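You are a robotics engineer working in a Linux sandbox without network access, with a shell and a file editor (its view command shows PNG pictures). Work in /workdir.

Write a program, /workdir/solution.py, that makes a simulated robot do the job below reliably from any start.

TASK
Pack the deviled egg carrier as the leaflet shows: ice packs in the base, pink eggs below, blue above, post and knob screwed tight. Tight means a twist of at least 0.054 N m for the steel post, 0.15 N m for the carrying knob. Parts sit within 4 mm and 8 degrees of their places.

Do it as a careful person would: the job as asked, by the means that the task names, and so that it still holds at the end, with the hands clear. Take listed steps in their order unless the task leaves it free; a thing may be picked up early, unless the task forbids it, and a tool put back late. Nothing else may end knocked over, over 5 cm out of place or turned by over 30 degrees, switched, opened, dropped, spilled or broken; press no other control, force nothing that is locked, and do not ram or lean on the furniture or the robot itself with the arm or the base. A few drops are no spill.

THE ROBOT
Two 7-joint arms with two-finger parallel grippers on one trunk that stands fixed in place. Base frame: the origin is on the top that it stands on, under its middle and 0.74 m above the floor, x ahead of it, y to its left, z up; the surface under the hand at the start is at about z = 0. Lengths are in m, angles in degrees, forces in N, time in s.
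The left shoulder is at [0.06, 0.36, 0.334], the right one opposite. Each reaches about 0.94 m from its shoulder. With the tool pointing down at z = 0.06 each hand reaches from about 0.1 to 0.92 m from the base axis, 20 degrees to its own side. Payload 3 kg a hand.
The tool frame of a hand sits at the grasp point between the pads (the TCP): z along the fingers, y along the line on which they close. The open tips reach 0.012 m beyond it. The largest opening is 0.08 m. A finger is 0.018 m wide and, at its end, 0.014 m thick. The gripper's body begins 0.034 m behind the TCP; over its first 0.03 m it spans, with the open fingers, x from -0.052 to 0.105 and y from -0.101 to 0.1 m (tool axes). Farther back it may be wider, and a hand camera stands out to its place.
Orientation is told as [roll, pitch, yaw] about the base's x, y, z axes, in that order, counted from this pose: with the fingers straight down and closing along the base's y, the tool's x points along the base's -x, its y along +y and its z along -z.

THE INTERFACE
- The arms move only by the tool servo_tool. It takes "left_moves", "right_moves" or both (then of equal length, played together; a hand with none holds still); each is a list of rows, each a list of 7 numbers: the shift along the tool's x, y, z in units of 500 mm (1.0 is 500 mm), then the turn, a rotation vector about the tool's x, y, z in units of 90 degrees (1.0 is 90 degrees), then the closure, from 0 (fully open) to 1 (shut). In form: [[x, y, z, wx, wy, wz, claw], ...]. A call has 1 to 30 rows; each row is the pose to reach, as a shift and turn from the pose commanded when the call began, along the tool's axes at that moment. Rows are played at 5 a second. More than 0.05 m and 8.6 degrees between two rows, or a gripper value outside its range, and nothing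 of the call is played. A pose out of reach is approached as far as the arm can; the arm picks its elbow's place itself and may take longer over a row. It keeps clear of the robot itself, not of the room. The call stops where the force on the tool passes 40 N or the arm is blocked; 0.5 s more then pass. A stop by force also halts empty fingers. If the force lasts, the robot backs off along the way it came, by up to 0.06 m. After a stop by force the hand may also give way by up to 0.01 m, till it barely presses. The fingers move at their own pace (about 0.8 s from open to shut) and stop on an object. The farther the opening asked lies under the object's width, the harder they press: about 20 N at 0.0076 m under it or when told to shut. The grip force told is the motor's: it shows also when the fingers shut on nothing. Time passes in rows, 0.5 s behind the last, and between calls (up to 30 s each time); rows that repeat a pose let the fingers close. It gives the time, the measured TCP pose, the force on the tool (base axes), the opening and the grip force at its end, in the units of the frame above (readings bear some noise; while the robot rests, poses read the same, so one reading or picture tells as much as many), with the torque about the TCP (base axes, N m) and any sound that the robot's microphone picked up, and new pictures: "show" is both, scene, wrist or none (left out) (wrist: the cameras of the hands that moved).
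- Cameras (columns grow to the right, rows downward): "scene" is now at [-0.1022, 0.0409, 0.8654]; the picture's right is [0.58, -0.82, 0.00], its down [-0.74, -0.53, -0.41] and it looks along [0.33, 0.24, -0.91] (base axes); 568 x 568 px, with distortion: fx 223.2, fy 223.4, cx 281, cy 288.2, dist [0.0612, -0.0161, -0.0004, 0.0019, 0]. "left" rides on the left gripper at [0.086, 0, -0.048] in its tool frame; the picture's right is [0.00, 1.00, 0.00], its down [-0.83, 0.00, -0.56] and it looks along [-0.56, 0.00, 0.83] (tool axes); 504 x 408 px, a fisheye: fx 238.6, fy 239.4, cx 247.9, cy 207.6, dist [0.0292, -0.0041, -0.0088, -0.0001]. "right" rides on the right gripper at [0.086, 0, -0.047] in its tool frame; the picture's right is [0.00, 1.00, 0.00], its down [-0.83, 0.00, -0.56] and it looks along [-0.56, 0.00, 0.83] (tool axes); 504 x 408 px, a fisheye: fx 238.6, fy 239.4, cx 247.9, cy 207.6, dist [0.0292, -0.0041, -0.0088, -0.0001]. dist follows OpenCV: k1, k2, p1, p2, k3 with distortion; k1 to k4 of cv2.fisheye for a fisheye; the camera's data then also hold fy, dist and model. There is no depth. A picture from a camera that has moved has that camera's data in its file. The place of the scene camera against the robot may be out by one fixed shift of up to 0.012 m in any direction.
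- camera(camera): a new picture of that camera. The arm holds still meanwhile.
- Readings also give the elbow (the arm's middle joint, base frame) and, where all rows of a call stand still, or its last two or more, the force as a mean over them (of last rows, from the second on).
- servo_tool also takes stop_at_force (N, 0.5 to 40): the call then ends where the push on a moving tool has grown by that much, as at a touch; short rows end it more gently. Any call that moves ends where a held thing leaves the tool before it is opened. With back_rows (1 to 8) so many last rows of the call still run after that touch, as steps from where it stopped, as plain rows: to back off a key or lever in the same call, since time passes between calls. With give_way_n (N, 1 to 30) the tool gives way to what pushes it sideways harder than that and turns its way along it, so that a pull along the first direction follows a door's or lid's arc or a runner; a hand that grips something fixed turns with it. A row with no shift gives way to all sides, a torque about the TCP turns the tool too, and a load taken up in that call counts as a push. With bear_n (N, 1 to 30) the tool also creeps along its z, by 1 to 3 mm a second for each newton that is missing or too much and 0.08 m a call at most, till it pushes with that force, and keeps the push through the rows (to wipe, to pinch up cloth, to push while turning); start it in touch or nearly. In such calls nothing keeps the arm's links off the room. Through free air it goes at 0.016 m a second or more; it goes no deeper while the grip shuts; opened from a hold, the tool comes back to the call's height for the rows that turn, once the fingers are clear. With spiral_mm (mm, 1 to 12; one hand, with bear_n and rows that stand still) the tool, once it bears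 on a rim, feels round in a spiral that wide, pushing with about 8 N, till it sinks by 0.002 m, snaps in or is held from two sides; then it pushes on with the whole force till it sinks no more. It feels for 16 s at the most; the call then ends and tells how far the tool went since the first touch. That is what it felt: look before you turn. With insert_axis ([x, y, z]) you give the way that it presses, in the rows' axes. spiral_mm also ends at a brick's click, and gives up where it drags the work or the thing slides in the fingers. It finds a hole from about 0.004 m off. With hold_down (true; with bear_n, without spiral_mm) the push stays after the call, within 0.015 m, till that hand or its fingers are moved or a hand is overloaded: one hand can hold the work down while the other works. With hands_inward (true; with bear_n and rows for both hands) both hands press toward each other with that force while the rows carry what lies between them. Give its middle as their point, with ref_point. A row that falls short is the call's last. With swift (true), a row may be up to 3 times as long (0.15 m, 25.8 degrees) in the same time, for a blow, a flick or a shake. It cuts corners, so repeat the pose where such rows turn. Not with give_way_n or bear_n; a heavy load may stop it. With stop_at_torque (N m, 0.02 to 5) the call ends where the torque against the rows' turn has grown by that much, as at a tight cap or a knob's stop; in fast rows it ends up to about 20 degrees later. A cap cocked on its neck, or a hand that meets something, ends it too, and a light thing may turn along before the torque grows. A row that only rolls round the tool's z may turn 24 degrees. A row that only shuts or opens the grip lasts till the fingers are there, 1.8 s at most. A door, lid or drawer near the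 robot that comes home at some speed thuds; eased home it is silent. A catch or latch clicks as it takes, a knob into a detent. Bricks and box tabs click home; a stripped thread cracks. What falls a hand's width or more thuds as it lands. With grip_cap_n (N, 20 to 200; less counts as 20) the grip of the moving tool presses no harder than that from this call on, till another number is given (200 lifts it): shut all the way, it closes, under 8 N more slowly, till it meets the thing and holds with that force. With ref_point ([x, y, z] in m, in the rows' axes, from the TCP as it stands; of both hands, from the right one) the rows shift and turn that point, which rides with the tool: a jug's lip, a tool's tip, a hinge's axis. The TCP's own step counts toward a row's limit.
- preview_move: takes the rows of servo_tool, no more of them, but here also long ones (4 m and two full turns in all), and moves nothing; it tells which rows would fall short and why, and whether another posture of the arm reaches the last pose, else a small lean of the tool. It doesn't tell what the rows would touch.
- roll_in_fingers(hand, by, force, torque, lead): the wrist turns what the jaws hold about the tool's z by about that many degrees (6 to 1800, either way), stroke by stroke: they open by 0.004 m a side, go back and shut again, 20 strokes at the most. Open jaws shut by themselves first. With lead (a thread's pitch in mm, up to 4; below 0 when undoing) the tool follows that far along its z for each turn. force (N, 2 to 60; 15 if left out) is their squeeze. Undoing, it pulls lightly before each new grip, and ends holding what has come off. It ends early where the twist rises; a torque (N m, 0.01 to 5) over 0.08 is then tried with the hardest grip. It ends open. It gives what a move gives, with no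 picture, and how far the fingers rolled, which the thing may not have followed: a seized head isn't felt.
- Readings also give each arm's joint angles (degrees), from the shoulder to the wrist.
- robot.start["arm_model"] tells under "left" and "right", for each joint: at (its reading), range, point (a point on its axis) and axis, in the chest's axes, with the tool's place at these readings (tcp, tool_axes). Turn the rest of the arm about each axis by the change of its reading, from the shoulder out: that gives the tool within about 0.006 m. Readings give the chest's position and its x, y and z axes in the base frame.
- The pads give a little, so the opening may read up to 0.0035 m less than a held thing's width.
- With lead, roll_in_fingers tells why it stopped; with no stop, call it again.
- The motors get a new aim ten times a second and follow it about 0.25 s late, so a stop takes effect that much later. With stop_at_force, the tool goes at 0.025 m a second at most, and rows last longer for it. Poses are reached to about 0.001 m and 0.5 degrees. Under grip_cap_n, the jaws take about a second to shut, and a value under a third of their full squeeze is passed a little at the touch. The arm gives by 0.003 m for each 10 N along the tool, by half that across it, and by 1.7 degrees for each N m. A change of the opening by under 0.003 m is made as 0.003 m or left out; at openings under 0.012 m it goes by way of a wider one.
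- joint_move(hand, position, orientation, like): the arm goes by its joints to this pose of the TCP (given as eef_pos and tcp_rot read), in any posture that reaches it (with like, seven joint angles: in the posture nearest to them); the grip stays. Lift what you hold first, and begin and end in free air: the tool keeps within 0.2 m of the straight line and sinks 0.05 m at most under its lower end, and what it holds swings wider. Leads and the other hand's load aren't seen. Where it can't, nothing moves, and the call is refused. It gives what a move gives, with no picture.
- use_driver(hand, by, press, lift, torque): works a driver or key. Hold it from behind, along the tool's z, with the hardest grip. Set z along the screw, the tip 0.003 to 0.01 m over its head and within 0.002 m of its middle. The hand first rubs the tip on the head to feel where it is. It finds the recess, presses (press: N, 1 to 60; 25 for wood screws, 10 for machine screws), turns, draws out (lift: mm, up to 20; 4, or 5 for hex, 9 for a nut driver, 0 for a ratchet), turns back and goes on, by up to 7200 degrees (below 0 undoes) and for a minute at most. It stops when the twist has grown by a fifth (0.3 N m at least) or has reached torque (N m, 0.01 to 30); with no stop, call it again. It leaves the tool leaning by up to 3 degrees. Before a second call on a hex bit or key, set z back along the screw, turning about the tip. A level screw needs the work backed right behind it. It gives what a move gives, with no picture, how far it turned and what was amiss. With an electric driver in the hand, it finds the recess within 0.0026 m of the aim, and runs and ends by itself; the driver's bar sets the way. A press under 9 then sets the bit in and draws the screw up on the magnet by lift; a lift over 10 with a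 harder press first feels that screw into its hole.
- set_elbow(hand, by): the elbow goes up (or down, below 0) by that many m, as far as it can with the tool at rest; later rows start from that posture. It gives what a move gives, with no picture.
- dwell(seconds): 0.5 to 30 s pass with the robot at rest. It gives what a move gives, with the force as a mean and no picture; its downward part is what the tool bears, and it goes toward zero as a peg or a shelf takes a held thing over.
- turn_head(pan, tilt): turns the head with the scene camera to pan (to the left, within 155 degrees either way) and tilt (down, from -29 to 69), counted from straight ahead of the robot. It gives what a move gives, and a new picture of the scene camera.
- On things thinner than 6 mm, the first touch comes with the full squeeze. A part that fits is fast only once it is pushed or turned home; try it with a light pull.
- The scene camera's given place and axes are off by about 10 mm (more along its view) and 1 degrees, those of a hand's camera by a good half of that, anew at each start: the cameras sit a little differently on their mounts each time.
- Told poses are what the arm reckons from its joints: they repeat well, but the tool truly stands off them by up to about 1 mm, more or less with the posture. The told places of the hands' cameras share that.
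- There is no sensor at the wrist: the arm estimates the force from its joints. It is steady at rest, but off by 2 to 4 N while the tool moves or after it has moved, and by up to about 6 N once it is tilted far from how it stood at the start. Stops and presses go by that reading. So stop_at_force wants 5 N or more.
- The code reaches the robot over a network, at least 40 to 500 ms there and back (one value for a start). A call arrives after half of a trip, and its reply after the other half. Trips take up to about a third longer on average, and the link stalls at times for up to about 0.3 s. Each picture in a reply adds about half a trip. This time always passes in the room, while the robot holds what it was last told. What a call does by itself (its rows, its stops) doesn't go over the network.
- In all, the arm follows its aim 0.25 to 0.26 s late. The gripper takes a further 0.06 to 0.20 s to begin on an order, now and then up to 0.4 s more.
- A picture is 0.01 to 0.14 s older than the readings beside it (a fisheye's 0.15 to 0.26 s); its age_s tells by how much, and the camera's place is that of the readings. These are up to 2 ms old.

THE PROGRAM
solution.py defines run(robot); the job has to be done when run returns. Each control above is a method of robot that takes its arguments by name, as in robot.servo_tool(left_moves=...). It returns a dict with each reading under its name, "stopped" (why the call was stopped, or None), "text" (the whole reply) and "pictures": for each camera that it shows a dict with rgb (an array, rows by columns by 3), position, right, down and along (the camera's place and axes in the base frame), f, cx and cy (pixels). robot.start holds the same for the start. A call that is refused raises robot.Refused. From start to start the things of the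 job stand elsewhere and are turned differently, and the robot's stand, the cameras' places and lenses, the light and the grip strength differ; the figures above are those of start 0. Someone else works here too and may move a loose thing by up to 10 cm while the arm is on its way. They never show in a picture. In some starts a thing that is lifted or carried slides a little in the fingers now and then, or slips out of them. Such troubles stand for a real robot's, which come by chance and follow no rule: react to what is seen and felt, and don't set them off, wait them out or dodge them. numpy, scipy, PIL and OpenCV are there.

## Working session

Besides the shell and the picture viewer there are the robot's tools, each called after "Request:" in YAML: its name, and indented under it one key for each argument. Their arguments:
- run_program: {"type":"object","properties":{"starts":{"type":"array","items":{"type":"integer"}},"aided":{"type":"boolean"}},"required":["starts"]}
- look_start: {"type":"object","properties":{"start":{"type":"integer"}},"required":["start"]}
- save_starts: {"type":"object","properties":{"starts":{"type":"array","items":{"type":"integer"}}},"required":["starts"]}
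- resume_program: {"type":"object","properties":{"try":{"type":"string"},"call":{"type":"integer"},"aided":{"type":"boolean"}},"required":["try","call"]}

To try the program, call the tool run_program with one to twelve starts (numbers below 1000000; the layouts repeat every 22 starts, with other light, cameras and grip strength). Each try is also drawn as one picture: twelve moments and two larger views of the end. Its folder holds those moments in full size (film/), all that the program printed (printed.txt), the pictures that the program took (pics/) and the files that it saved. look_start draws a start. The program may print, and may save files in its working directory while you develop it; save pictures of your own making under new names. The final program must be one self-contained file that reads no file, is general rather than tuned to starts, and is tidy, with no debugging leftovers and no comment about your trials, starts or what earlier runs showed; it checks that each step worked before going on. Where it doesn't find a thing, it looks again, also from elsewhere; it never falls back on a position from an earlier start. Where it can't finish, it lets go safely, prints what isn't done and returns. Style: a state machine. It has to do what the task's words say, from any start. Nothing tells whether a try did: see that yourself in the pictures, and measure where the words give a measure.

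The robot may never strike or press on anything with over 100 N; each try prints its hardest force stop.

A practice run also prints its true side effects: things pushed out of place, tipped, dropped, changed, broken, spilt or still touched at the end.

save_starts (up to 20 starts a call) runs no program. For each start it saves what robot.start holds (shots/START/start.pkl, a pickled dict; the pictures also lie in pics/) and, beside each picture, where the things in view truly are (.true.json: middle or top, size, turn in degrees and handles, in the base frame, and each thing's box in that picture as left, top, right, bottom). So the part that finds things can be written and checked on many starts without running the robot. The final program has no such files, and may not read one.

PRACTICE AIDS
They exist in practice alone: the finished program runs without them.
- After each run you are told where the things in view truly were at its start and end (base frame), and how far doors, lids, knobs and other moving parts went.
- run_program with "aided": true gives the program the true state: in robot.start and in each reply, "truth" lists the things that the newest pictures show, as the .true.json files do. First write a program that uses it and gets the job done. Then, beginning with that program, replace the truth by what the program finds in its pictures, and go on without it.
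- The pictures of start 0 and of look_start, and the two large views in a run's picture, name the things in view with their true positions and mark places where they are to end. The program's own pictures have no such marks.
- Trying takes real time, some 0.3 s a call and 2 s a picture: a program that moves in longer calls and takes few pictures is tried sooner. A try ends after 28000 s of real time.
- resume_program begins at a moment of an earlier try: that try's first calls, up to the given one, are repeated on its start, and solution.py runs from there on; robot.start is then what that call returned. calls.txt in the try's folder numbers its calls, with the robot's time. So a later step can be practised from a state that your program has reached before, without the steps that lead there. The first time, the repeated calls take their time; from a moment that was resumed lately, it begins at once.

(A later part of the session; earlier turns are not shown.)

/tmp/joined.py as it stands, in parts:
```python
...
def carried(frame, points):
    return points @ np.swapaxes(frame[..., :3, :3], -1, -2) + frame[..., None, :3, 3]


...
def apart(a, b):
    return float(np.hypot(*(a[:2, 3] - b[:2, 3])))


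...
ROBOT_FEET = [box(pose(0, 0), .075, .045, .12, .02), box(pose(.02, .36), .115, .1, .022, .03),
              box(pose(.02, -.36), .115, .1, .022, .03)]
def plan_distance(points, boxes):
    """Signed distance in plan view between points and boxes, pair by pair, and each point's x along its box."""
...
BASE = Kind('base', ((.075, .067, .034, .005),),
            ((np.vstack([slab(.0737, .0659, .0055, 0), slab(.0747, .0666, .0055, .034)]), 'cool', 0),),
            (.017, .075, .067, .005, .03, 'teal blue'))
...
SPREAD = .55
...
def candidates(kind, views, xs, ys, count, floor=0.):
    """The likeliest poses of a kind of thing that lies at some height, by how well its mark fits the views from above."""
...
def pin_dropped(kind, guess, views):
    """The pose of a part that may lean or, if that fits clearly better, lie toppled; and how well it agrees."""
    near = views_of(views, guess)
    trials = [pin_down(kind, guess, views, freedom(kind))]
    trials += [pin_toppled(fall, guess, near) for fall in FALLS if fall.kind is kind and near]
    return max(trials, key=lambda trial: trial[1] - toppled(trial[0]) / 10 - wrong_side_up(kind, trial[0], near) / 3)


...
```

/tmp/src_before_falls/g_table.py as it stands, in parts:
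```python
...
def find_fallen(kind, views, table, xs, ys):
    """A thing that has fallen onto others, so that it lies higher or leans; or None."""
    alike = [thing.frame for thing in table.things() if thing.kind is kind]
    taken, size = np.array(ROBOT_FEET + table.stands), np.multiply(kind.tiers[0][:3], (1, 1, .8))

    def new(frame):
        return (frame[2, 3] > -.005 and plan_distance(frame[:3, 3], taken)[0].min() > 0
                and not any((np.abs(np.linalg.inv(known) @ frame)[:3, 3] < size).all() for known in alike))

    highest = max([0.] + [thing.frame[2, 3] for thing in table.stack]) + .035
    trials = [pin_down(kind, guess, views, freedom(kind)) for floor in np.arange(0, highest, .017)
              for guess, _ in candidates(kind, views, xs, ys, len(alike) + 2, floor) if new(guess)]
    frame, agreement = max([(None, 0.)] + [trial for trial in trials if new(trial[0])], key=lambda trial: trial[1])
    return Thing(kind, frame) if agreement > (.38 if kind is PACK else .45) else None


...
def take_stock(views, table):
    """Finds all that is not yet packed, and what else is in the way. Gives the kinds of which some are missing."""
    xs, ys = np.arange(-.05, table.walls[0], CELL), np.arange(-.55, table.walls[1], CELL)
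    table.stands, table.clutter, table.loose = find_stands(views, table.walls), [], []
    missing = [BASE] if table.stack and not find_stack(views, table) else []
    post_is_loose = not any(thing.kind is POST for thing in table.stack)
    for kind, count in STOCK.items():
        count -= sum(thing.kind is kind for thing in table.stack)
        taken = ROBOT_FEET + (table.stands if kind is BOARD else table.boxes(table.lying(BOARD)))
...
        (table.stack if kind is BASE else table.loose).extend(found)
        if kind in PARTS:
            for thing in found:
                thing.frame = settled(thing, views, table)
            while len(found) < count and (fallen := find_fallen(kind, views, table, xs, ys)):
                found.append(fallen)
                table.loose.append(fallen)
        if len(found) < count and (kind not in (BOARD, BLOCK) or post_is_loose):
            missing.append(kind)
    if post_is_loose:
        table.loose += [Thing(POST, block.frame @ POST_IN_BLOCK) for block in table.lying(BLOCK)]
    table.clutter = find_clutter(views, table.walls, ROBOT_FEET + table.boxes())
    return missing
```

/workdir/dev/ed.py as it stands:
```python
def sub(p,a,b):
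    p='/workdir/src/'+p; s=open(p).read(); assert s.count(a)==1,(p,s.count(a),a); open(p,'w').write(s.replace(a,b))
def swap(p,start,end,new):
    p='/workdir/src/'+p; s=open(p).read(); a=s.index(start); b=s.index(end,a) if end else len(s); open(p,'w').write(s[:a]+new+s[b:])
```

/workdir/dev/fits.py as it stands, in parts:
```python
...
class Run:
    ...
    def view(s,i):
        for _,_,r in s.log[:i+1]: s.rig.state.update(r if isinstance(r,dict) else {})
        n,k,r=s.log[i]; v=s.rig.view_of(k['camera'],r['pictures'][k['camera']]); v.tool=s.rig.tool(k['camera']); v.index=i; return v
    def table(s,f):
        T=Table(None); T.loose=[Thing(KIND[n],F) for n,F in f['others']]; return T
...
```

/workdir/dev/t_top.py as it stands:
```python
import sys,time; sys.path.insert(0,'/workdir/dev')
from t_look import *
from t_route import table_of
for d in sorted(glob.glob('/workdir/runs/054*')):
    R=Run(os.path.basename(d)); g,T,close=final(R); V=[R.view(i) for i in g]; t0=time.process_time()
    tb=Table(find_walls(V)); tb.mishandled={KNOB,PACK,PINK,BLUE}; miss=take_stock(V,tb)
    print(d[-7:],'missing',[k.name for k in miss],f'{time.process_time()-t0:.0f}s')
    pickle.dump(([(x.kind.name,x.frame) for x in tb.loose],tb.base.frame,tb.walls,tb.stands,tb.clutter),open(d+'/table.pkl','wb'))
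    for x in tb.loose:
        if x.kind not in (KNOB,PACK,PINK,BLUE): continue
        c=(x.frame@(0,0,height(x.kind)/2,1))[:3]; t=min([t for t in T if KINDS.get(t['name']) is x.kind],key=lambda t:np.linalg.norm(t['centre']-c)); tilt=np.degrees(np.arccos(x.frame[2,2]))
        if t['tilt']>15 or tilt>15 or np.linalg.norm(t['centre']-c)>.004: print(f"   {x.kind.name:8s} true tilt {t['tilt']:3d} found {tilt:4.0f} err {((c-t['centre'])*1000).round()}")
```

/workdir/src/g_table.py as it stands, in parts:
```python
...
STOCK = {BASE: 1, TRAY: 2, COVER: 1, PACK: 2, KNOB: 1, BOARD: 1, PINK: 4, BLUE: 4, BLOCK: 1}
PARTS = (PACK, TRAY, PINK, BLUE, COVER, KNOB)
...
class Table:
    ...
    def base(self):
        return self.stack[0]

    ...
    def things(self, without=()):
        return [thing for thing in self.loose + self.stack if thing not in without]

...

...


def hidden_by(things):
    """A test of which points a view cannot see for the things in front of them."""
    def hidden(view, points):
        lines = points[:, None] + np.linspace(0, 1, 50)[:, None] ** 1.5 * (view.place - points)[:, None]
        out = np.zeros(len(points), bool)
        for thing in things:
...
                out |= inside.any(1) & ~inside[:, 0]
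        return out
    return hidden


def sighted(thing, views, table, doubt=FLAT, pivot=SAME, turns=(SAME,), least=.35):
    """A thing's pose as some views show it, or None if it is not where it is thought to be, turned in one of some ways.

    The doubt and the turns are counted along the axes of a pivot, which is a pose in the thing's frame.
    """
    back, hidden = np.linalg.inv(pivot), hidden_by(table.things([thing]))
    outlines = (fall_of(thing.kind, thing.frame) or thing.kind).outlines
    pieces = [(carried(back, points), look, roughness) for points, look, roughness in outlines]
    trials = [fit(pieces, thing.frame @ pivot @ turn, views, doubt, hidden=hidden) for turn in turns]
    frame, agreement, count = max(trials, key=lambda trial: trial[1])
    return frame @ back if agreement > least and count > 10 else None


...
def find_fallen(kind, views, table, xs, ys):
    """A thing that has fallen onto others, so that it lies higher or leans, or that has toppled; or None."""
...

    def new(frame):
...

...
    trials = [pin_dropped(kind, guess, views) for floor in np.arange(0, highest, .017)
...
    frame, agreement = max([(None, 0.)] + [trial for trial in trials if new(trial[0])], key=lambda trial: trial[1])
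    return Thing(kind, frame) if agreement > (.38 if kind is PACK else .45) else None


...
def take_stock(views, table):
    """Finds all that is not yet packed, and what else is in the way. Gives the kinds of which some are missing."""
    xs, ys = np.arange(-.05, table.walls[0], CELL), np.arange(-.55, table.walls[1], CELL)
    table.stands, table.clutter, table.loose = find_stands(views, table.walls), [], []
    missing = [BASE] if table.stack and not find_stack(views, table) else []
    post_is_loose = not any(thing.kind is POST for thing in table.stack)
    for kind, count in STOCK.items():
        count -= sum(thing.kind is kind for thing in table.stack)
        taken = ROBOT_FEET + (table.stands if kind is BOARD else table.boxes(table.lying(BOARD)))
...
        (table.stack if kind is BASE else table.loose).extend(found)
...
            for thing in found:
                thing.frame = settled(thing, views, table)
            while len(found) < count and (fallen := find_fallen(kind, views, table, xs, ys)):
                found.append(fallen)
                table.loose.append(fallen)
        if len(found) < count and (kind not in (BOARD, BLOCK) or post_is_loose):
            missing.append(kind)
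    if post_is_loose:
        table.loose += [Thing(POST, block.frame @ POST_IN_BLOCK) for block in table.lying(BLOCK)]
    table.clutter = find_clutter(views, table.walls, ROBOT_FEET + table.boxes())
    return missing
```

```bash
cd /workdir; cat > dev/e1.py <<'E'
import sys; sys.path.insert(0,'/workdir/dev')
from ed import *
swap('g_table.py','def hidden_by(things):','def sighted','''def fills(thing, points):
    """Which points lie in a thing or at its surface."""
    own = carried(np.linalg.inv(thing.frame), points)
    return np.any([(plan_distance(own, np.array([0, 0, 0, half_x, half_y, corner]))[0] < .002)
                   & (own[..., 2] > -.002) & (own[..., 2] < top + .002)
                   for half_x, half_y, top, corner in thing.kind.tiers], 0)


def hidden_by(things):
    """A test of which points a view cannot see for the things in front of them."""
    def hidden(view, points):
        lines = points[:, None] + np.linspace(0, 1, 50)[:, None] ** 1.5 * (view.place - points)[:, None]
        out = np.zeros(len(points), bool)
        for thing in things:
            if np.linalg.norm(lines - thing.frame[:3, 3], axis=-1).min() < .15:
                inside = fills(thing, lines)
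                out |= inside.any(1) & ~inside[:, 0]
        return out
    return hidden


''')
swap('g_table.py','''    alike = [thing.frame for thing in table.things() if thing.kind is kind]''','''    frame, agreement = max([(None''','''    solid = [thing for thing in table.things() if thing.kind is not BASE]
    taken, middle = np.array(ROBOT_FEET + table.stands), np.array([[0, 0, kind.tiers[0][2] / 2]])

    def new(frame):
        point = carried(frame, middle)
        return (point[0, 2] > .004 and apart(frame, table.base.frame) < SPREAD
                and plan_distance(point, taken)[0].min() > 0 and not any(fills(thing, point)[0] for thing in solid))

    highest = table.top.frame[2, 3] + table.top.kind.tiers[0][2] + .02
    trials = [pin_dropped(kind, guess, views) for floor in np.arange(0, highest, .017)
              for guess, _ in candidates(kind, views, xs, ys, STOCK[kind] + 3, floor) if new(guess)]
''')
sub('g_table.py','''        if kind in PARTS:
''','''        if kind in PARTS and table.stack:
''')
E
python3 dev/e1.py; git diff --no-index --stat dev/src_before_falls src | tail -1; python3 dev/t_top.py; cat dev/t_fall.py | head -30
```

```text
_start0 missing ['blue egg'] 30s
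   ice pack true tilt  90 found   95 err [0. 0. 1.]
   pink egg true tilt 141 found  139 err [-1.  1.  2.]
_start1 missing [] 17s
   ice pack true tilt 180 found  176 err [-1.  2. -2.]
   knob     true tilt 180 found  177 err [-1.  2.  3.]
start10 missing [] 15s
   pink egg true tilt  26 found   27 err [-1. -0. -0.]
   blue egg true tilt 141 found  139 err [-1. -0.  0.]
start15 missing ['blue egg'] 23s
   ice pack true tilt  90 found   86 err [ 1. -1.  2.]
   knob     true tilt  90 found   90 err [-2.  0. -1.]
   pink egg true tilt  28 found   30 err [-0.  0. -1.]
start16 missing ['blue egg'] 19s
   ice pack true tilt  90 found   92 err [-1.  1. -0.]
_start4 missing ['blue egg'] 37s
   ice pack true tilt 144 found  167 err [ 1.  1. -1.]
   knob     true tilt  50 found   55 err [ 0. -0. -1.]
   pink egg true tilt  36 found   39 err [ 1. -0.  0.]
_start6 missing [] 17s
   ice pack true tilt  88 found   86 err [0. 1. 1.]
   knob     true tilt  65 found   63 err [ 0.  2. -2.]
_start9 missing [] 15s
   knob     true tilt 180 found  179 err [ 1. -1.  1.]
   blue egg true tilt  31 found   33 err [ 0.  0. -1.]
   blue egg true tilt 141 found  140 err [0. 0. 1.]
"""t_fall.py RUNS: the stock after the last look round of a drop probe, against the truth"""
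import sys; sys.path.insert(0,'/workdir/dev')
from fits import *
import mod
def setup(name):
    R=Run(name); idx=[i for i,(n,k,r) in enumerate(R.log) if n=='camera']; last=max(i for i in idx if R.log[i][1]['camera']=='scene')
    views=[R.view(i) for i in idx if i>last+1][-12:]; T={}
    for v in views:
        for t in R.log[v.index][2].get('truth') or []: T[(t['name'],tuple(np.round(t['centre'],2)))]=t
    w=pickle.load(open(f'/workdir/worlds/{int(name.split("start")[1])%22}.pkl','rb')); tb=Table(w['walls']); tb.stack=[Thing(BASE,w['things'][0][1])]
    return views,tb,list(T.values())
def report(tb,T):
    for t in T:
        k=KINDS.get(t['name'])
        if k is None or k in (BOARD,BLOCK,POST): continue
        L=[(np.linalg.norm(e[:3]),e) for th in tb.things() if th.kind is k for e in [err(k,th.frame,t)]]
        d,e=min(L,key=lambda x:x[0]) if L else (99,None)
        if d>3.5 or t['tilt']>3 or e[4]>3 or t['foot_top_z'][0]>.012: print('    ',k.name,t['centre'],'tilt',t['tilt'],fmt(e) if d<30 else 'MISSING')
if __name__=='__main__':
  for name in sys.argv[1:]:
    views,tb,T=setup(name); t=time.time(); missing=take_stock(views,tb); print(name,len(views),[k.name for k in missing],round(time.time()-t,1))
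    if len(sys.argv)>1 and 'find_fallen' not in take_stock.__code__.co_names:
      xs, ys = np.arange(-.05, tb.walls[0], CELL), np.arange(-.55, tb.walls[1], CELL)
      for k in missing:
        while k is not BASE and sum(x.kind is k for x in tb.things())<STOCK[k]:
            th=find_fallen(k,views,tb,xs,ys); print('  fallen',k.name,th and th.frame[:3,3],round(time.time()-t,1))
            if not th: break
            tb.loose.append(th)
    report(tb,T)bash: git: command not found
```

```bash
cd /workdir && wc -l src/*.py && cat build.sh && cat src/a_arm.py src/b_room.py
```

```text
   209 src/a_arm.py
   173 src/b_room.py
   136 src/c_view.py
   105 src/d_parts.py
   300 src/e_find.py
   136 src/f_rig.py
   166 src/g_table.py
   362 src/h_plan.py
   157 src/i_steps.py
   289 src/j_work.py
   382 src/k_job.py
  2415 total
#!/bin/sh
cd /workdir; if [ "$1" = final ]; then cat src/*.py > solution.py; else cat src/*.py dev/rec.py > solution.py; fi; python3 -m pyflakes solution.py 2>/dev/null; python3 -c "import ast;ast.parse(open('solution.py').read())"; wc -l solution.py
"""Packs the deviled egg carrier: ice packs, lower tray, pink eggs, post, upper tray, blue eggs, cover, knob.

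Lengths are in metres and angles in degrees unless a name says otherwise. Poses are 4 x 4 matrices in the base frame.
"""
import contextlib
import heapq
import itertools
from dataclasses import dataclass
from functools import cached_property

import cv2
import numpy as np
from scipy.optimize import least_squares
from scipy.sparse.csgraph import dijkstra
from scipy.spatial.distance import cdist
from scipy.spatial.transform import Rotation

HANDS = ('left', 'right')
OTHER = {'left': 'right', 'right': 'left'}


# ---------------------------------------------------------------------------------------------------------------------
# Poses
# ---------------------------------------------------------------------------------------------------------------------

def spin(axis, radians):
    """Rotation matrices about one coordinate axis, for any array of angles."""
    cos, sin = np.cos(radians), np.sin(radians)
    a, b = (axis + 1) % 3, (axis + 2) % 3
    out = np.zeros(np.shape(radians) + (3, 3))
    out[..., axis, axis] = 1
    out[..., a, a] = out[..., b, b] = cos
    out[..., a, b], out[..., b, a] = -sin, sin
    return out


def pose(x=0., y=0., z=0., yaw=0., pitch=0., roll=0.):
    out = np.eye(4)
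    out[:3, :3] = spin(2, np.radians(yaw)) @ spin(1, np.radians(pitch)) @ spin(0, np.radians(roll))
    out[:3, 3] = x, y, z
    return out


SAME = np.eye(4)
HALF_TURN = pose(yaw=180)
DOWN = np.diag([-1., 1., -1., 1.])


def shifted(frame, by):
    out = frame.copy()
    out[..., :3, 3] += by
    return out


def carried(frame, points):
    return points @ np.swapaxes(frame[..., :3, :3], -1, -2) + frame[..., None, :3, 3]


def yaw_of(frame):
    return float(np.degrees(np.arctan2(frame[1, 0], frame[0, 0])))


def tilt_of(frame):
    return float(np.degrees(np.arccos(min(1., abs(frame[2, 2])))))


def wrapped(angle, period=360.):
    return (angle + period / 2) % period - period / 2


def apart(a, b):
    return float(np.hypot(*(a[:2, 3] - b[:2, 3])))


def turn_between(a, b):
    return float(np.degrees(Rotation.from_matrix(a[:3, :3].T @ b[:3, :3]).magnitude()))


def between(a, b, shares):
    """Poses on the straight way from a to b."""
    shares = np.asarray(shares, float)[:, None]
    turn = Rotation.from_matrix(a[:3, :3].T @ b[:3, :3]).as_rotvec()
    out = np.tile(np.eye(4), (len(shares), 1, 1))
    out[:, :3, :3] = a[:3, :3] @ Rotation.from_rotvec(shares * turn).as_matrix()
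    out[:, :3, 3] = a[:3, 3] + shares * (b[:3, 3] - a[:3, 3])
    return out


# ---------------------------------------------------------------------------------------------------------------------
# The arms: kinematics and shape
# ---------------------------------------------------------------------------------------------------------------------

SHOULDER = {'left': np.array([.06, .36, .334]), 'right': np.array([.06, -.36, .334])}
JOINT_SIGN = {'left': np.array([-1., 1, -1, 1, -1, 1, -1]), 'right': np.ones(7)}
JOINT_LOW = np.array([-164., -99, -164, 6, -164, -33, -209])
JOINT_HIGH = np.array([164., 99, 164, 174, 164, 179, 119])
JOINT_SPARE = np.array([10., 6, 10, 3, 5, 4, 14])
LINK = np.array([[0, 0, 0], [0, 0, 0], [0, 0, .316], [.0825, 0, 0], [-.0825, 0, .384], [0, 0, 0], [-.088, 0, 0]])
TOOL_LENGTH = .207


def link_frames(hand, joints):
    """Frames of the seven links and of the tool, for any array of postures."""
    angles = np.radians(np.asarray(joints, float) * JOINT_SIGN[hand])
    frames = np.zeros(angles.shape[:-1] + (8, 4, 4))
    frames[..., 3, 3] = 1
    axes, place = np.eye(3), SHOULDER[hand]
    for j in range(7):
        place = place + axes @ LINK[j]
        axes = axes @ spin(1 if j % 2 else 2, angles[..., j])
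        frames[..., j, :3, :3], frames[..., j, :3, 3] = axes, place
    frames[..., 7, :3, :3], frames[..., 7, :3, 3] = axes, place + axes[..., 2] * TOOL_LENGTH
    return frames


def tool_at(hand, joints):
    return link_frames(hand, joints)[..., 7, :, :]


def postures(hand, tool, last_joint=None):
    """All postures that reach a tool pose with room to the joint limits, in closed form over the last joint."""
    if last_joint is None:
        last_joint = np.arange(JOINT_LOW[6] + JOINT_SPARE[6], JOINT_HIGH[6] - JOINT_SPARE[6], 3.)
    a7 = np.radians(last_joint * JOINT_SIGN[hand][6])
    wrist_axes = tool[:3, :3] @ spin(2, -a7)
    reach = tool[:3, 3] - tool[:3, 2] * TOOL_LENGTH - wrist_axes @ LINK[6] - SHOULDER[hand]
    upper, fore = np.linalg.norm(LINK[2] + LINK[3]), np.linalg.norm(LINK[4])
    bend = np.arctan2(LINK[3, 0], LINK[2, 2]) + np.arctan2(LINK[3, 0], LINK[4, 2])
    found = []
    with np.errstate(invalid='ignore'):
        a4 = np.pi + bend - np.arccos((upper ** 2 + fore ** 2 - (reach ** 2).sum(1)) / (2 * upper * fore))
        in_fore = (LINK[2] + LINK[3]) @ spin(1, a4) + LINK[4]
        in_wrist = np.einsum('nji,nj->ni', wrist_axes, reach)
        side = np.sign(in_fore[:, 0])
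        for flip in (1, -1):
            a6 = (np.arctan2(-in_wrist[:, 0], in_wrist[:, 2])
                  + flip * np.arccos(in_fore[:, 2] / np.hypot(in_wrist[:, 0], in_wrist[:, 2])))
            turned = np.einsum('nij,nj->ni', spin(1, a6), in_wrist)
            a5 = np.arctan2(-turned[:, 1] * side, turned[:, 0] * side)
            axes = wrist_axes @ spin(1, -a6) @ spin(2, -a5) @ spin(1, -a4)
            for lean in (1, -1):
                a1 = np.arctan2(lean * axes[:, 1, 2], lean * axes[:, 0, 2])
                a2 = lean * np.arccos(np.clip(axes[:, 2, 2], -1, 1))
                a3 = np.arctan2(lean * axes[:, 2, 1], -lean * axes[:, 2, 0])
                found.append(np.stack([a1, a2, a3, a4, a5, a6, a7], 1))
        joints = np.degrees(np.vstack(found)) * JOINT_SIGN[hand]
        joints[:, 5] = (joints[:, 5] + 90) % 360 - 90
        return joints[((joints >= JOINT_LOW + JOINT_SPARE) & (joints <= JOINT_HIGH - JOINT_SPARE)).all(1)]


def strain(joints):
    """How awkward postures are: 0 for an upright, unwound arm that is far from its limits."""
    joints = np.asarray(joints)
    room = np.minimum(joints - JOINT_LOW, JOINT_HIGH - joints) / JOINT_SPARE
    return ((np.abs(joints[..., 2]) + np.abs(joints[..., 4])) / 100 + np.abs(joints[..., 6]) / 600
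            + (np.clip(2.5 - room, 0, None) ** 2).sum(-1) / 4)


def balls(start, end, count, radius):
    return np.column_stack([np.linspace(start, end, count), np.full(count, radius)])


LINK_BALLS = {
    0: balls((0, -.05, -.06), (0, -.05, -.06), 1, .06),
    1: np.vstack([balls((0, -.075, 0), (0, .075, 0), 3, .06), balls((0, 0, .07), (0, 0, .19), 3, .06)]),
    2: np.vstack([balls((0, 0, -.09), (0, 0, -.04), 2, .06), balls((.04, .04, -.025), (.0825, .07, 0), 2, .062)]),
    3: np.vstack([balls((0, 0, 0), (0, -.07, 0), 2, .062), balls((-.05, -.035, .035), (-.0825, 0, .11), 3, .06)]),
    4: np.vstack([balls((0, 0, -.22), (0, .04, -.17), 2, .056), balls((0, .075, -.13), (0, .09, -.06), 3, .036),
                  balls((0, .02, 0), (0, .082, 0), 2, .053)]),
    5: np.vstack([balls((-.04, 0, 0), (-.088, 0, .02), 2, .053), balls((-.088, 0, -.04), (-.088, 0, 0), 2, .05)]),
}
HAND_BALLS = np.vstack([
    balls((-.009, -.09, -.047), (-.009, .09, -.047), 13, .012), balls((.009, -.09, -.047), (.009, .09, -.047), 13, .012),
    balls((0, -.073, -.072), (0, .073, -.072), 7, .031), balls((0, -.073, -.098), (0, .073, -.098), 5, .031),
    balls((-.04, -.007, -.056), (-.04, .007, -.056), 2, .013), balls((-.035, 0, -.075), (.05, 0, -.09), 4, .02),
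    balls((.085, 0, -.062), (.097, 0, -.068), 2, .017), balls((.075, 0, -.085), (.095, 0, -.085), 2, .018),
    balls((0, 0, -.135), (0, 0, -.135), 1, .046), balls((0, -.072, -.135), (0, .072, -.135), 5, .026)])
TRUNK_BALLS = np.vstack([balls((0, 0, .1), (-.1, 0, .87), 16, .035), balls((-.1, 0, .88), (-.1, 0, .88), 1, .07)]
                        + [balls((.06, y, .06), (.06, y, .12), 2, .075) for y in (-.36, .36)]
                        + [balls((.06, y, .17), (.06, y, .26), 4, .06) for y in (-.36, .36)])


def finger_balls(opening):
    one = np.vstack([balls((-.003, .007, .005), (.003, .007, .005), 2, .0072),
                     balls((-.003, .007, -.005), (.003, .007, -.005), 2, .0072),
                     balls((0, .011, -.014), (0, .017, -.026), 2, .0105)]) + (0, opening / 2, 0, 0)
    return np.vstack([one, one * (1, -1, 1, 1)])


def placed_balls(frame, shape):
    centres = carried(frame, shape[..., :3])
    return np.concatenate([centres, np.broadcast_to(shape[..., 3:], centres.shape[:-1] + (1,))], -1)


def arm_balls(hand, frames, links=tuple(LINK_BALLS)):
    """Balls that fill an arm's links. The left arm is the mirror image of the right one."""
    mirror = (1, JOINT_SIGN[hand][0], 1, 1)
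    return np.concatenate([placed_balls(frames[..., link, :, :], LINK_BALLS[link] * mirror) for link in links], -2)


def whole_arm(hand, joints):
    frames = link_frames(hand, joints)
    return np.vstack([arm_balls(hand, frames), placed_balls(frames[7], np.vstack([HAND_BALLS, finger_balls(.08)]))])


def ball_gap(these, those):
    """For each set of moving balls, the least gap to one set of fixed balls."""
    gaps = (cdist(these[..., :3].reshape(-1, 3), those[:, :3]) - those[:, 3]).min(1).reshape(these.shape[:-1])
    return (gaps - these[..., 3]).min(-1)


# ---------------------------------------------------------------------------------------------------------------------
# Free room and ways through it
# ---------------------------------------------------------------------------------------------------------------------

FAR_ENOUGH = .04
ARM_MARGIN = .025
HAND_MARGIN = .003
WALL_MARGIN = .006
TRUNK_MARGIN = .012
TRAVEL_MARGIN = .02
LOAD_TILT = 40.


def box(frame, half_x, half_y, top, corner=0., slope=0.):
    """An upright box that stands on the table, with rounded corners and a top that may rise along its x."""
    return [frame[0, 3], frame[1, 3], np.radians(yaw_of(frame)), half_x, half_y, corner, top, slope]


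ROBOT_FEET = [box(pose(0, 0), .075, .045, .12, .02), box(pose(.02, .36), .115, .1, .022, .03),
              box(pose(.02, -.36), .115, .1, .022, .03)]


def plan_distance(points, boxes):
    """Signed distance in plan view between points and boxes, pair by pair, and each point's x along its box."""
    dx, dy = points[..., 0] - boxes[..., 0], points[..., 1] - boxes[..., 1]
    cos, sin = np.cos(boxes[..., 2]), np.sin(boxes[..., 2])
    along = dx * cos + dy * sin
    qx = np.abs(along) - boxes[..., 3] + boxes[..., 5]
    qy = np.abs(dy * cos - dx * sin) - boxes[..., 4] + boxes[..., 5]
    return np.hypot(qx.clip(0), qy.clip(0)) + np.maximum(qx, qy).clip(None, 0) - boxes[..., 5], along


def box_gap(spheres, boxes):
    """For each set of balls, the least gap to any box, counted up to FAR_ENOUGH."""
    flat = spheres.reshape(-1, 4)
    gaps = np.full(len(flat), FAR_ENOUGH)
    tops = boxes[:, 6] + boxes[:, 7] * boxes[:, 3]
    low = np.flatnonzero(flat[:, 2] - flat[:, 3] < tops.max() + FAR_ENOUGH)
    reach = flat[low, 3:] + FAR_ENOUGH
    near = cdist(flat[low, :2], boxes[:, :2]) < np.hypot(boxes[:, 3], boxes[:, 4]) + reach
    ball, which = np.nonzero(near & (flat[low, 2:3] - reach < tops))
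    points, boxes = flat[low[ball]], boxes[which]
    side, along = plan_distance(points, boxes)
    above = (points[:, 2] - boxes[:, 6] - boxes[:, 7] * along) / np.hypot(1, boxes[:, 7])
    distance = np.hypot(side.clip(0), above.clip(0)) + np.maximum(side, above).clip(None, 0)
    np.minimum.at(gaps, low[ball], distance - points[:, 3])
    return gaps.reshape(spheres.shape[:-1]).min(-1)


def first_of(options):
    return next((option for option in options if option), None)


def hand_shape(opening):
    return np.vstack([HAND_BALLS + (0, 0, 0, HAND_MARGIN), finger_balls(opening)])


class Space:
    """The room that one arm has between the table, the walls, things on the table and the rest of the robot."""

    def __init__(self, hand, walls, boxes, other_joints=None, opening=.08, load=None, load_up=None):
        self.hand, self.walls, self.load_up = hand, walls, load_up
        self.boxes = np.array(ROBOT_FEET + list(boxes))
        self.other = None if other_joints is None else whole_arm(OTHER[hand], other_joints) + (0, 0, 0, .03)
        self.tool_shape = np.vstack([hand_shape(opening)] + ([] if load is None else [load]))

    def room_gap(self, spheres):
        to_walls = (self.walls - WALL_MARGIN - spheres[..., :2]).min(-1)
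        gap = np.minimum((np.minimum(to_walls, spheres[..., 2]) - spheres[..., 3]).min(-1), box_gap(spheres, self.boxes))
        return gap if self.other is None else np.minimum(gap, ball_gap(spheres, self.other))

    def tool_gap(self, tools, shapes=None):
        spheres = placed_balls(tools, self.tool_shape if shapes is None else shapes)
        return np.minimum(self.room_gap(spheres), ball_gap(spheres, TRUNK_BALLS) - TRUNK_MARGIN)

    def arm_gap(self, frames):
        links = self.room_gap(arm_balls(self.hand, frames, (1, 2, 3, 4, 5)) + (0, 0, 0, ARM_MARGIN))
        trunk = ball_gap(arm_balls(self.hand, frames, (2, 3, 4, 5)), TRUNK_BALLS)
        upper = arm_balls(self.hand, frames, (0, 1))[..., None, :, :]
        outer = np.concatenate([arm_balls(self.hand, frames, (4, 5)) + (0, 0, 0, ARM_MARGIN),
                                placed_balls(frames[..., 7, :, :], self.tool_shape[::2])], -2)[..., None, :]
        own = (np.linalg.norm(outer[..., :3] - upper[..., :3], axis=-1) - outer[..., 3] - upper[..., 3]).min((-1, -2))
        return np.minimum(links, np.minimum(trunk, own))

    def gap(self, joints):
        frames = link_frames(self.hand, joints)
        return np.minimum(self.tool_gap(frames[..., 7, :, :]), self.arm_gap(frames))

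    def free_postures(self, tool, margin=0., count=40):
        """The least strained postures at a tool pose whose links keep clear, best first."""
        options = postures(self.hand, tool)
        options = options[np.argsort(strain(options))]
        options = options[::len(options) // count + 1]
        return options[self.arm_gap(link_frames(self.hand, options)) > margin] if len(options) else options

    def route(self, start, goal, tries=120, headroom=np.inf):
        """Postures that lead from start to goal through free room, with the tool no higher than some way over both."""
        ends = np.array([start, goal])
        tools, end_gaps, end_tilt = tool_at(self.hand, ends), self.gap(ends), self.load_tilt(ends).max()

        def passable(joints):
            eased = (end_gaps - .002 + .0006 * cdist(joints, ends, 'chebyshev')).min(1)
            return ((self.gap(joints) > np.minimum(eased, TRAVEL_MARGIN))
                    & (self.load_tilt(joints) < end_tilt + LOAD_TILT)
                    & (tool_at(self.hand, joints)[:, 2, 3] < tools[:, 2, 3].max() + headroom))

        def open_line(a, b):
            line = np.linspace(a, b, int(np.abs(b - a) @ (1, 1, .7, .8, .4, .4, .2) / 2.5) + 3)
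            return passable(line[2::5]).all() and passable(line).all()

        if open_line(start, goal):
            return [goal]
        escapes = [(0, 0, rise) for rise in (.04, .09, .15, .22, .32)] + [(-.05, 0, .04), (0, -.05, .02)]
        shares = (.3, .5, .7)
        stops = [(shifted(tool, by), end) for tool, end in zip(tools, ends) for by in escapes]
        stops += [(shifted(tool, (0, 0, rise)), start + share * (goal - start))
                  for tool, share in zip(between(*tools, shares), shares) for rise in (.01, .04, .09, .15)]
        stops = [nearest_posture(self.hand, tool, like) for tool, like in stops]
        nodes = np.array([start, goal] + [joints for joints in stops if joints is not None])
        nodes = np.vstack([ends, nodes[2:][passable(nodes)[2:]]])
        dice = np.random.default_rng(0)
        for spread in (0, 15, 35, 25):
            if spread:
                pairs, share = dice.choice(nodes, (2, 150)), dice.random((150, 1))
                extra = pairs[0] * share + pairs[1] * (1 - share) + dice.normal(0, spread, (150, 7))
                extra = extra.clip(JOINT_LOW + JOINT_SPARE, JOINT_HIGH - JOINT_SPARE)
                nodes = np.vstack([nodes, extra[passable(extra)][:30]])
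            way = lazy_search(nodes, open_line, tries)
            if way is not None:
                return way
        return None

    def low_route(self, start, goal):
        """A route on which a load is carried no higher than it has to be, or None."""
        headrooms = (.045, .095, np.inf) if self.load_up is not None else (np.inf,)
        return first_of(self.route(start, goal, 500, headroom) for headroom in headrooms)

    def load_tilt(self, joints):
        if self.load_up is None:
            return np.zeros(len(joints))
        return np.degrees(np.arccos((tool_at(self.hand, joints)[:, 2, :3] @ self.load_up).clip(-1, 1)))


def nearest_posture(hand, tool, like, within=75.):
    """The posture at a tool pose that is most like a given one, or None if there is only a quite different one."""
    last = (like[6] + np.arange(-45, 45.1, 1.)).clip(JOINT_LOW[6] + JOINT_SPARE[6], JOINT_HIGH[6] - JOINT_SPARE[6])
    options = postures(hand, tool, last)
    options = options[np.abs(options - like).max(1, initial=0) < within]
    return options[np.argmin(((options - like) ** 2).sum(1))] if len(options) else None


def lazy_search(nodes, open_line, tries):
    """The quickest chain from node 0 to node 1, where a link is only tested once the best chain needs it."""
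    cost = cdist(nodes, nodes, 'chebyshev') + .2 * cdist(nodes, nodes) + 40
    cost[0, 1] = cost[1, 0] = 0
    tested = set()
    for _ in range(tries):
        before = dijkstra(cost, indices=1, return_predecessors=True)[1]
        if before[0] < 0:
            return None
        chain = [0]
        while chain[-1] != 1:
            chain.append(before[chain[-1]])
        for a, b in zip(chain, chain[1:]):
            if (a, b) not in tested and not open_line(nodes[a], nodes[b]):
                cost[a, b] = cost[b, a] = 0
                break
            tested.add((a, b))
        else:
            return list(nodes[chain[1:]])
    return None
```

```bash
cd /workdir && cat src/d_parts.py src/g_table.py
```

```text
# ---------------------------------------------------------------------------------------------------------------------
# The things on the table. Each has its origin in the middle of its underside, with x along its length.
# ---------------------------------------------------------------------------------------------------------------------

def slab(half_x, half_y, corner, *heights):
    """The corner points of a rounded rectangle, at each of some heights."""
    turns = np.radians([quarter + part for quarter in range(0, 360, 90) for part in np.linspace(.1, 89.9, 7)])
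    ring = np.column_stack([np.cos(turns), np.sin(turns)])
    ring = ring * corner + np.sign(ring) * (half_x - corner, half_y - corner)
    return np.vstack([np.column_stack([ring, np.full(len(ring), height)]) for height in heights])


def drum(radius, *heights):
    return slab(radius, radius, radius, *heights)


@dataclass(frozen=True, eq=False)
class Kind:
    name: str
    tiers: tuple     # what it fills, as boxes: half length, half width, top, corner radius
    outlines: tuple  # how it looks, as convex pieces: points, look, roughness
    mark: tuple      # how it shows from above: height, half length, half width, corner radius, band width, look
    turns: int = 2   # how often it is the same in a full turn; 0 if it is round


def egg_kind(colour, look):
    white = [drum(share, height) * (.027, .0205, 1) for share, height in ((.45, 0), (.75, .006), (.97, .013), (1, .017))]
    yolk = [drum(1, .018, .022) * (.0145, .0125, 1), drum(.008, .029)]
    return Kind(f'{colour} egg', ((.027, .0205, .018, .02), (.014, .013, .031, .013)),
                ((np.vstack(white), look, 0), (np.vstack(yolk), 'yolk wood', .0015)),
                (.021, .024, .024, .024, .011, colour))


BASE = Kind('base', ((.075, .067, .034, .005),),
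            ((np.vstack([slab(.0737, .0659, .0055, 0), slab(.0747, .0666, .0055, .034)]), 'cool', 0),),
            (.017, .075, .067, .005, .03, 'teal blue'))
PACK = Kind('ice pack', ((.057, .015, .02, .004),),
            ((np.vstack([slab(.0528, .0108, .001, 0), slab(.0566, .0146, .0047, .004, .0185),
                         slab(.0551, .0131, .003, .02)]), 'navy blue', 0),), (.012, .057, .016, .004, .02, 'navy'))
TRAY = Kind('tray', ((.071, .063, .009, .005), (.011, .011, .042, .011)),
            ((slab(.0706, .0626, .0047, 0, .004), 'white', 0), (drum(.0065, .0425), 'dark', 0)),
            (.003, .071, .063, .005, .03, 'white'))
PINK, BLUE = egg_kind('pink', 'pink'), egg_kind('blue', 'blue teal')
POST = Kind('post', ((.006, .006, .123, .006),), ((drum(.006, .008, .109), 'dark', 0),), (), 0)
COVER = Kind('cover', ((.079, .071, .093, .004), (.017, .017, .107, .017)),
             ((drum(.0168, .0925, .1075), 'teal blue', 0), (slab(.0777, .0698, .0046, 0, .092), 'white', .0008)),
             (.1, .018, .018, .018, .02, 'teal'))
KNOB = Kind('knob', ((.019, .019, .033, .019),),
            ((np.vstack([drum(.0183, .019, .03), drum(.0163, .033)]), 'teal blue', .0008),),
            (.025, .02, .02, .02, .02, 'teal'), 0)
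BLOCK = Kind('block', ((.025, .025, .034, .001),), ((slab(.025, .025, .001, .034), 'pale', 0),),
             (.034, .025, .025, .001, .017, 'pale'), 4)
BOARD = Kind('board', ((.135, .075, .01, .012),), ((slab(.135, .075, .012, .01), 'pale', .001),),
             (.01, .135, .075, .012, .03, 'pale'))
EGGS = (PINK, BLUE)


@dataclass(frozen=True, eq=False)
class Fall:
    """A way in which a dropped part comes to lie, and how it is got up again."""
    kind: Kind
    outlines: tuple   # how it looks then
    hold: np.ndarray  # the pose in it at which it is gripped; it has toppled about that pose's y
    tilt: float       # by how much it has toppled
    lefts: tuple      # tilts, the best first, from which it falls upright or less toppled when it is let go
    width: float      # its width in the grip
    across: float = 0  # how the fingers' line is turned against the hold's y

    def rest(self, tilt=None):
        """The part's pose as it touches the table with its hold over the origin."""
        frame = pose(pitch=self.tilt if tilt is None else tilt) @ np.linalg.inv(self.hold)
        points = np.vstack([piece[0] for piece in self.kind.outlines + self.outlines])
        return shifted(frame, (0, 0, -carried(frame, points)[:, 2].min()))


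WHOLE_KNOB = KNOB.outlines + ((drum(.0115, 0, .019), 'teal blue', 0),)
FALLS = [Fall(KNOB, WHOLE_KNOB, pose(z=.025), 65, (0,), .0367),
         Fall(KNOB, WHOLE_KNOB, pose(z=.025), 90, (0, 10), .0367),
         Fall(KNOB, WHOLE_KNOB, pose(z=.025), 180, (95, 110), .0367),
         Fall(PACK, PACK.outlines, pose(z=.01, yaw=90), 90, (45, 50), .0195, across=90),
         Fall(PACK, PACK.outlines, pose(-.035, z=.01), 180, (60, 70), .0293),
         *[Fall(egg, egg.outlines[:1], pose(z=.016, yaw=90), 141, (56, 66), .0537) for egg in EGGS]]
# Lines that are patterned on one face of a part and plain on the other, with the way that this face looks along z.
SIGNS = {PACK: (np.linspace((-.046, 0, .02), (.046, 0, .02), 47), 1),
         KNOB: (np.linspace((-.008, 0, 0), (.008, 0, 0), 11), -1)}


def toppled(frame):
    return frame[2, 2] < np.cos(np.radians(44))


def fall_of(kind, frame):
    """The way of lying that is most like a toppled part's pose; None if it is not toppled."""
    falls = [fall for fall in FALLS if fall.kind is kind and toppled(frame)]
    return max(falls, key=lambda fall: fall.rest()[2, :3] @ frame[2, :3], default=None)


def boxes_of(kind, frame):
    """The boxes that a thing fills, grown by as much as its tilt needs."""
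    lean = np.sin(np.radians(tilt_of(frame))) if frame[2, 2] > 0 else 1.
    return [box(shifted(frame, frame[:3, 2] * top / 2), half_x + lean * top / 2, half_y + lean * top / 2,
                frame[2, 3] + top * frame[2, 2].clip(0) + lean * half_y, corner)
            for half_x, half_y, top, corner in kind.tiers]


# ---------------------------------------------------------------------------------------------------------------------
# What is known about the table
# ---------------------------------------------------------------------------------------------------------------------

STOCK = {BASE: 1, TRAY: 2, COVER: 1, PACK: 2, KNOB: 1, BOARD: 1, PINK: 4, BLUE: 4, BLOCK: 1}
PARTS = (PACK, TRAY, PINK, BLUE, COVER, KNOB)
POST_IN_BLOCK = pose(z=.004)
RAISED = .003


@dataclass(eq=False)
class Thing:
    kind: Kind
    frame: np.ndarray
    home: bool = False  # whether it is known to sit right, or to be tight


class Table:
    """The walls, the things that lie loose, and the stack: the carrier's base with all that is packed on it."""

    def __init__(self, walls):
        self.walls = walls
        self.stands, self.clutter, self.loose, self.stack = [], [], [], []
        self.mishandled = set()  # the kinds of which one may have been dropped

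    @property
    def base(self):
        return self.stack[0]

    @property
    def top(self):
        return [thing for thing in self.stack if thing.kind in (BASE, TRAY, COVER)][-1]

    def things(self, without=()):
        return [thing for thing in self.loose + self.stack if thing not in without]

    def lying(self, kind):
        return [thing for thing in self.loose if thing.kind is kind]

    def boxes(self, without=()):
        filled = [each for thing in self.things(without) for each in boxes_of(thing.kind, thing.frame)]
        return self.stands + self.clutter + filled

    def note(self, thing, frame, alone=False):
        """Takes note of a thing's new pose and gives the change. The stack moves as one, or from that part upward."""
        change = frame @ np.linalg.inv(thing.frame)
        for each in self.stack[self.stack.index(thing) * alone:] if thing in self.stack else [thing]:
            each.frame = change @ each.frame
        return change

    def level_at(self, frame):
        """The height of what a small thing stands on: the board or the table."""
        boards = [boxes_of(BOARD, board.frame)[0] for board in self.lying(BOARD)]
        return max([0.] + [each[6] for each in boards if plan_distance(frame[:3, 3], np.array(each))[0] < 0])


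def level(frame, height=None):
    return pose(frame[0, 3], frame[1, 3], frame[2, 3] if height is None else height, yaw_of(frame))


def fills(thing, points):
    """Which points lie in a thing or at its surface."""
    own = carried(np.linalg.inv(thing.frame), points)
    return np.any([(plan_distance(own, np.array([0, 0, 0, half_x, half_y, corner]))[0] < .002)
                   & (own[..., 2] > -.002) & (own[..., 2] < top + .002)
                   for half_x, half_y, top, corner in thing.kind.tiers], 0)


def hidden_by(things):
    """A test of which points a view cannot see for the things in front of them."""
    def hidden(view, points):
        lines = points[:, None] + np.linspace(0, 1, 50)[:, None] ** 1.5 * (view.place - points)[:, None]
        out = np.zeros(len(points), bool)
        for thing in things:
            if np.linalg.norm(lines - thing.frame[:3, 3], axis=-1).min() < .15:
                inside = fills(thing, lines)
                out |= inside.any(1) & ~inside[:, 0]
        return out
    return hidden


def sighted(thing, views, table, doubt=FLAT, pivot=SAME, turns=(SAME,), least=.35):
    """A thing's pose as some views show it, or None if it is not where it is thought to be, turned in one of some ways.

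    The doubt and the turns are counted along the axes of a pivot, which is a pose in the thing's frame.
    """
    back, hidden = np.linalg.inv(pivot), hidden_by(table.things([thing]))
    outlines = (fall_of(thing.kind, thing.frame) or thing.kind).outlines
    pieces = [(carried(back, points), look, roughness) for points, look, roughness in outlines]
    trials = [fit(pieces, thing.frame @ pivot @ turn, views, doubt, hidden=hidden) for turn in turns]
    frame, agreement, count = max(trials, key=lambda trial: trial[1])
    return frame @ back if agreement > least and count > 10 else None


def find_stack(views, table):
    """Finds the partly packed carrier again by its topmost broad part, where it was or nearby. Tells if it did."""
    top = table.top
    was, middle = top.frame, top.frame[:3, 3]
    xs, ys = (np.arange(each - .25, each + .25, CELL) for each in middle[:2])
    guesses = [guess @ pose(yaw=yaw) for guess, _ in candidates(top.kind, views, xs, ys, 3, middle[2])
               for yaw in (range(0, 180, 15) if top.kind is COVER else (0,))]
    best, most = was, .35
    for guess in [was] + guesses:
        table.note(top, pose(*guess[:3, 3], yaw_of(was) + wrapped(yaw_of(guess) - yaw_of(was), 180)))
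        hidden = hidden_by([thing for thing in table.stack if thing is not top])
        frame, agreement, count = fit(top.kind.outlines, top.frame, views_of(views, guess), FLAT, hidden=hidden)
        if agreement > most and count > 30:
            best, most = frame, agreement + .1 * (guess is was)
    table.note(top, best)
    return best is not was


def find_fallen(kind, views, table, xs, ys):
    """A thing that has fallen onto others, so that it lies higher or leans, or that has toppled; or None."""
    solid = [thing for thing in table.things() if thing.kind is not BASE]
    taken, middle = np.array(ROBOT_FEET + table.stands), np.array([[0, 0, kind.tiers[0][2] / 2]])

    def new(frame):
        point = carried(frame, middle)
        return (point[0, 2] > .004 and apart(frame, table.base.frame) < SPREAD
                and plan_distance(point, taken)[0].min() > 0 and not any(fills(thing, point)[0] for thing in solid))

    highest = table.top.frame[2, 3] + table.top.kind.tiers[0][2] + .02
    trials = [pin_dropped(kind, guess, views) for floor in np.arange(0, highest, .017)
              for guess, _ in candidates(kind, views, xs, ys, STOCK[kind] + 3, floor) if new(guess)]
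    frame, agreement = max([(None, 0.)] + [trial for trial in trials if new(trial[0])], key=lambda trial: trial[1])
    return Thing(kind, frame) if agreement > (.38 if kind is PACK else .45) else None


def settled(thing, views, table):
    """A thing's pose, set flat on what it stands on unless it clearly leans, is toppled or lies on something else."""
    kind, views = thing.kind, views_of(views, thing.frame)
    if kind in table.mishandled and toppled(frame := pin_dropped(kind, level(thing.frame), views)[0]):
        return frame
    if kind in EGGS:
        flat = level(thing.frame, table.level_at(thing.frame))
        return thing.frame if tilt_of(thing.frame) > 18 else fit(kind.outlines, flat, views, FLAT)[0]
    free = fit(kind.outlines, thing.frame, views, freedom(kind), (8, 6, 5, 3, 2, 2))[0]
    return free if free[2, 3] > RAISED else thing.frame


def take_stock(views, table):
    """Finds all that is not yet packed, and what else is in the way. Gives the kinds of which some are missing."""
    xs, ys = np.arange(-.05, table.walls[0], CELL), np.arange(-.55, table.walls[1], CELL)
    table.stands, table.clutter, table.loose = find_stands(views, table.walls), [], []
    missing = [BASE] if table.stack and not find_stack(views, table) else []
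    post_is_loose = not any(thing.kind is POST for thing in table.stack)
    for kind, count in STOCK.items():
        count -= sum(thing.kind is kind for thing in table.stack)
        taken = ROBOT_FEET + (table.stands if kind is BOARD else table.boxes(table.lying(BOARD)))
        found = [Thing(kind, frame) for frame in find(kind, views, xs, ys, count, taken, *table.stack[:1])] if count else []
        (table.stack if kind is BASE else table.loose).extend(found)
        if kind in PARTS and table.stack:
            for thing in found:
                thing.frame = settled(thing, views, table)
            while len(found) < count and (fallen := find_fallen(kind, views, table, xs, ys)):
                found.append(fallen)
                table.loose.append(fallen)
        if len(found) < count and (kind not in (BOARD, BLOCK) or post_is_loose):
            missing.append(kind)
    if post_is_loose:
        table.loose += [Thing(POST, block.frame @ POST_IN_BLOCK) for block in table.lying(BLOCK)]
    table.clutter = find_clutter(views, table.walls, ROBOT_FEET + table.boxes())
    return missing
```

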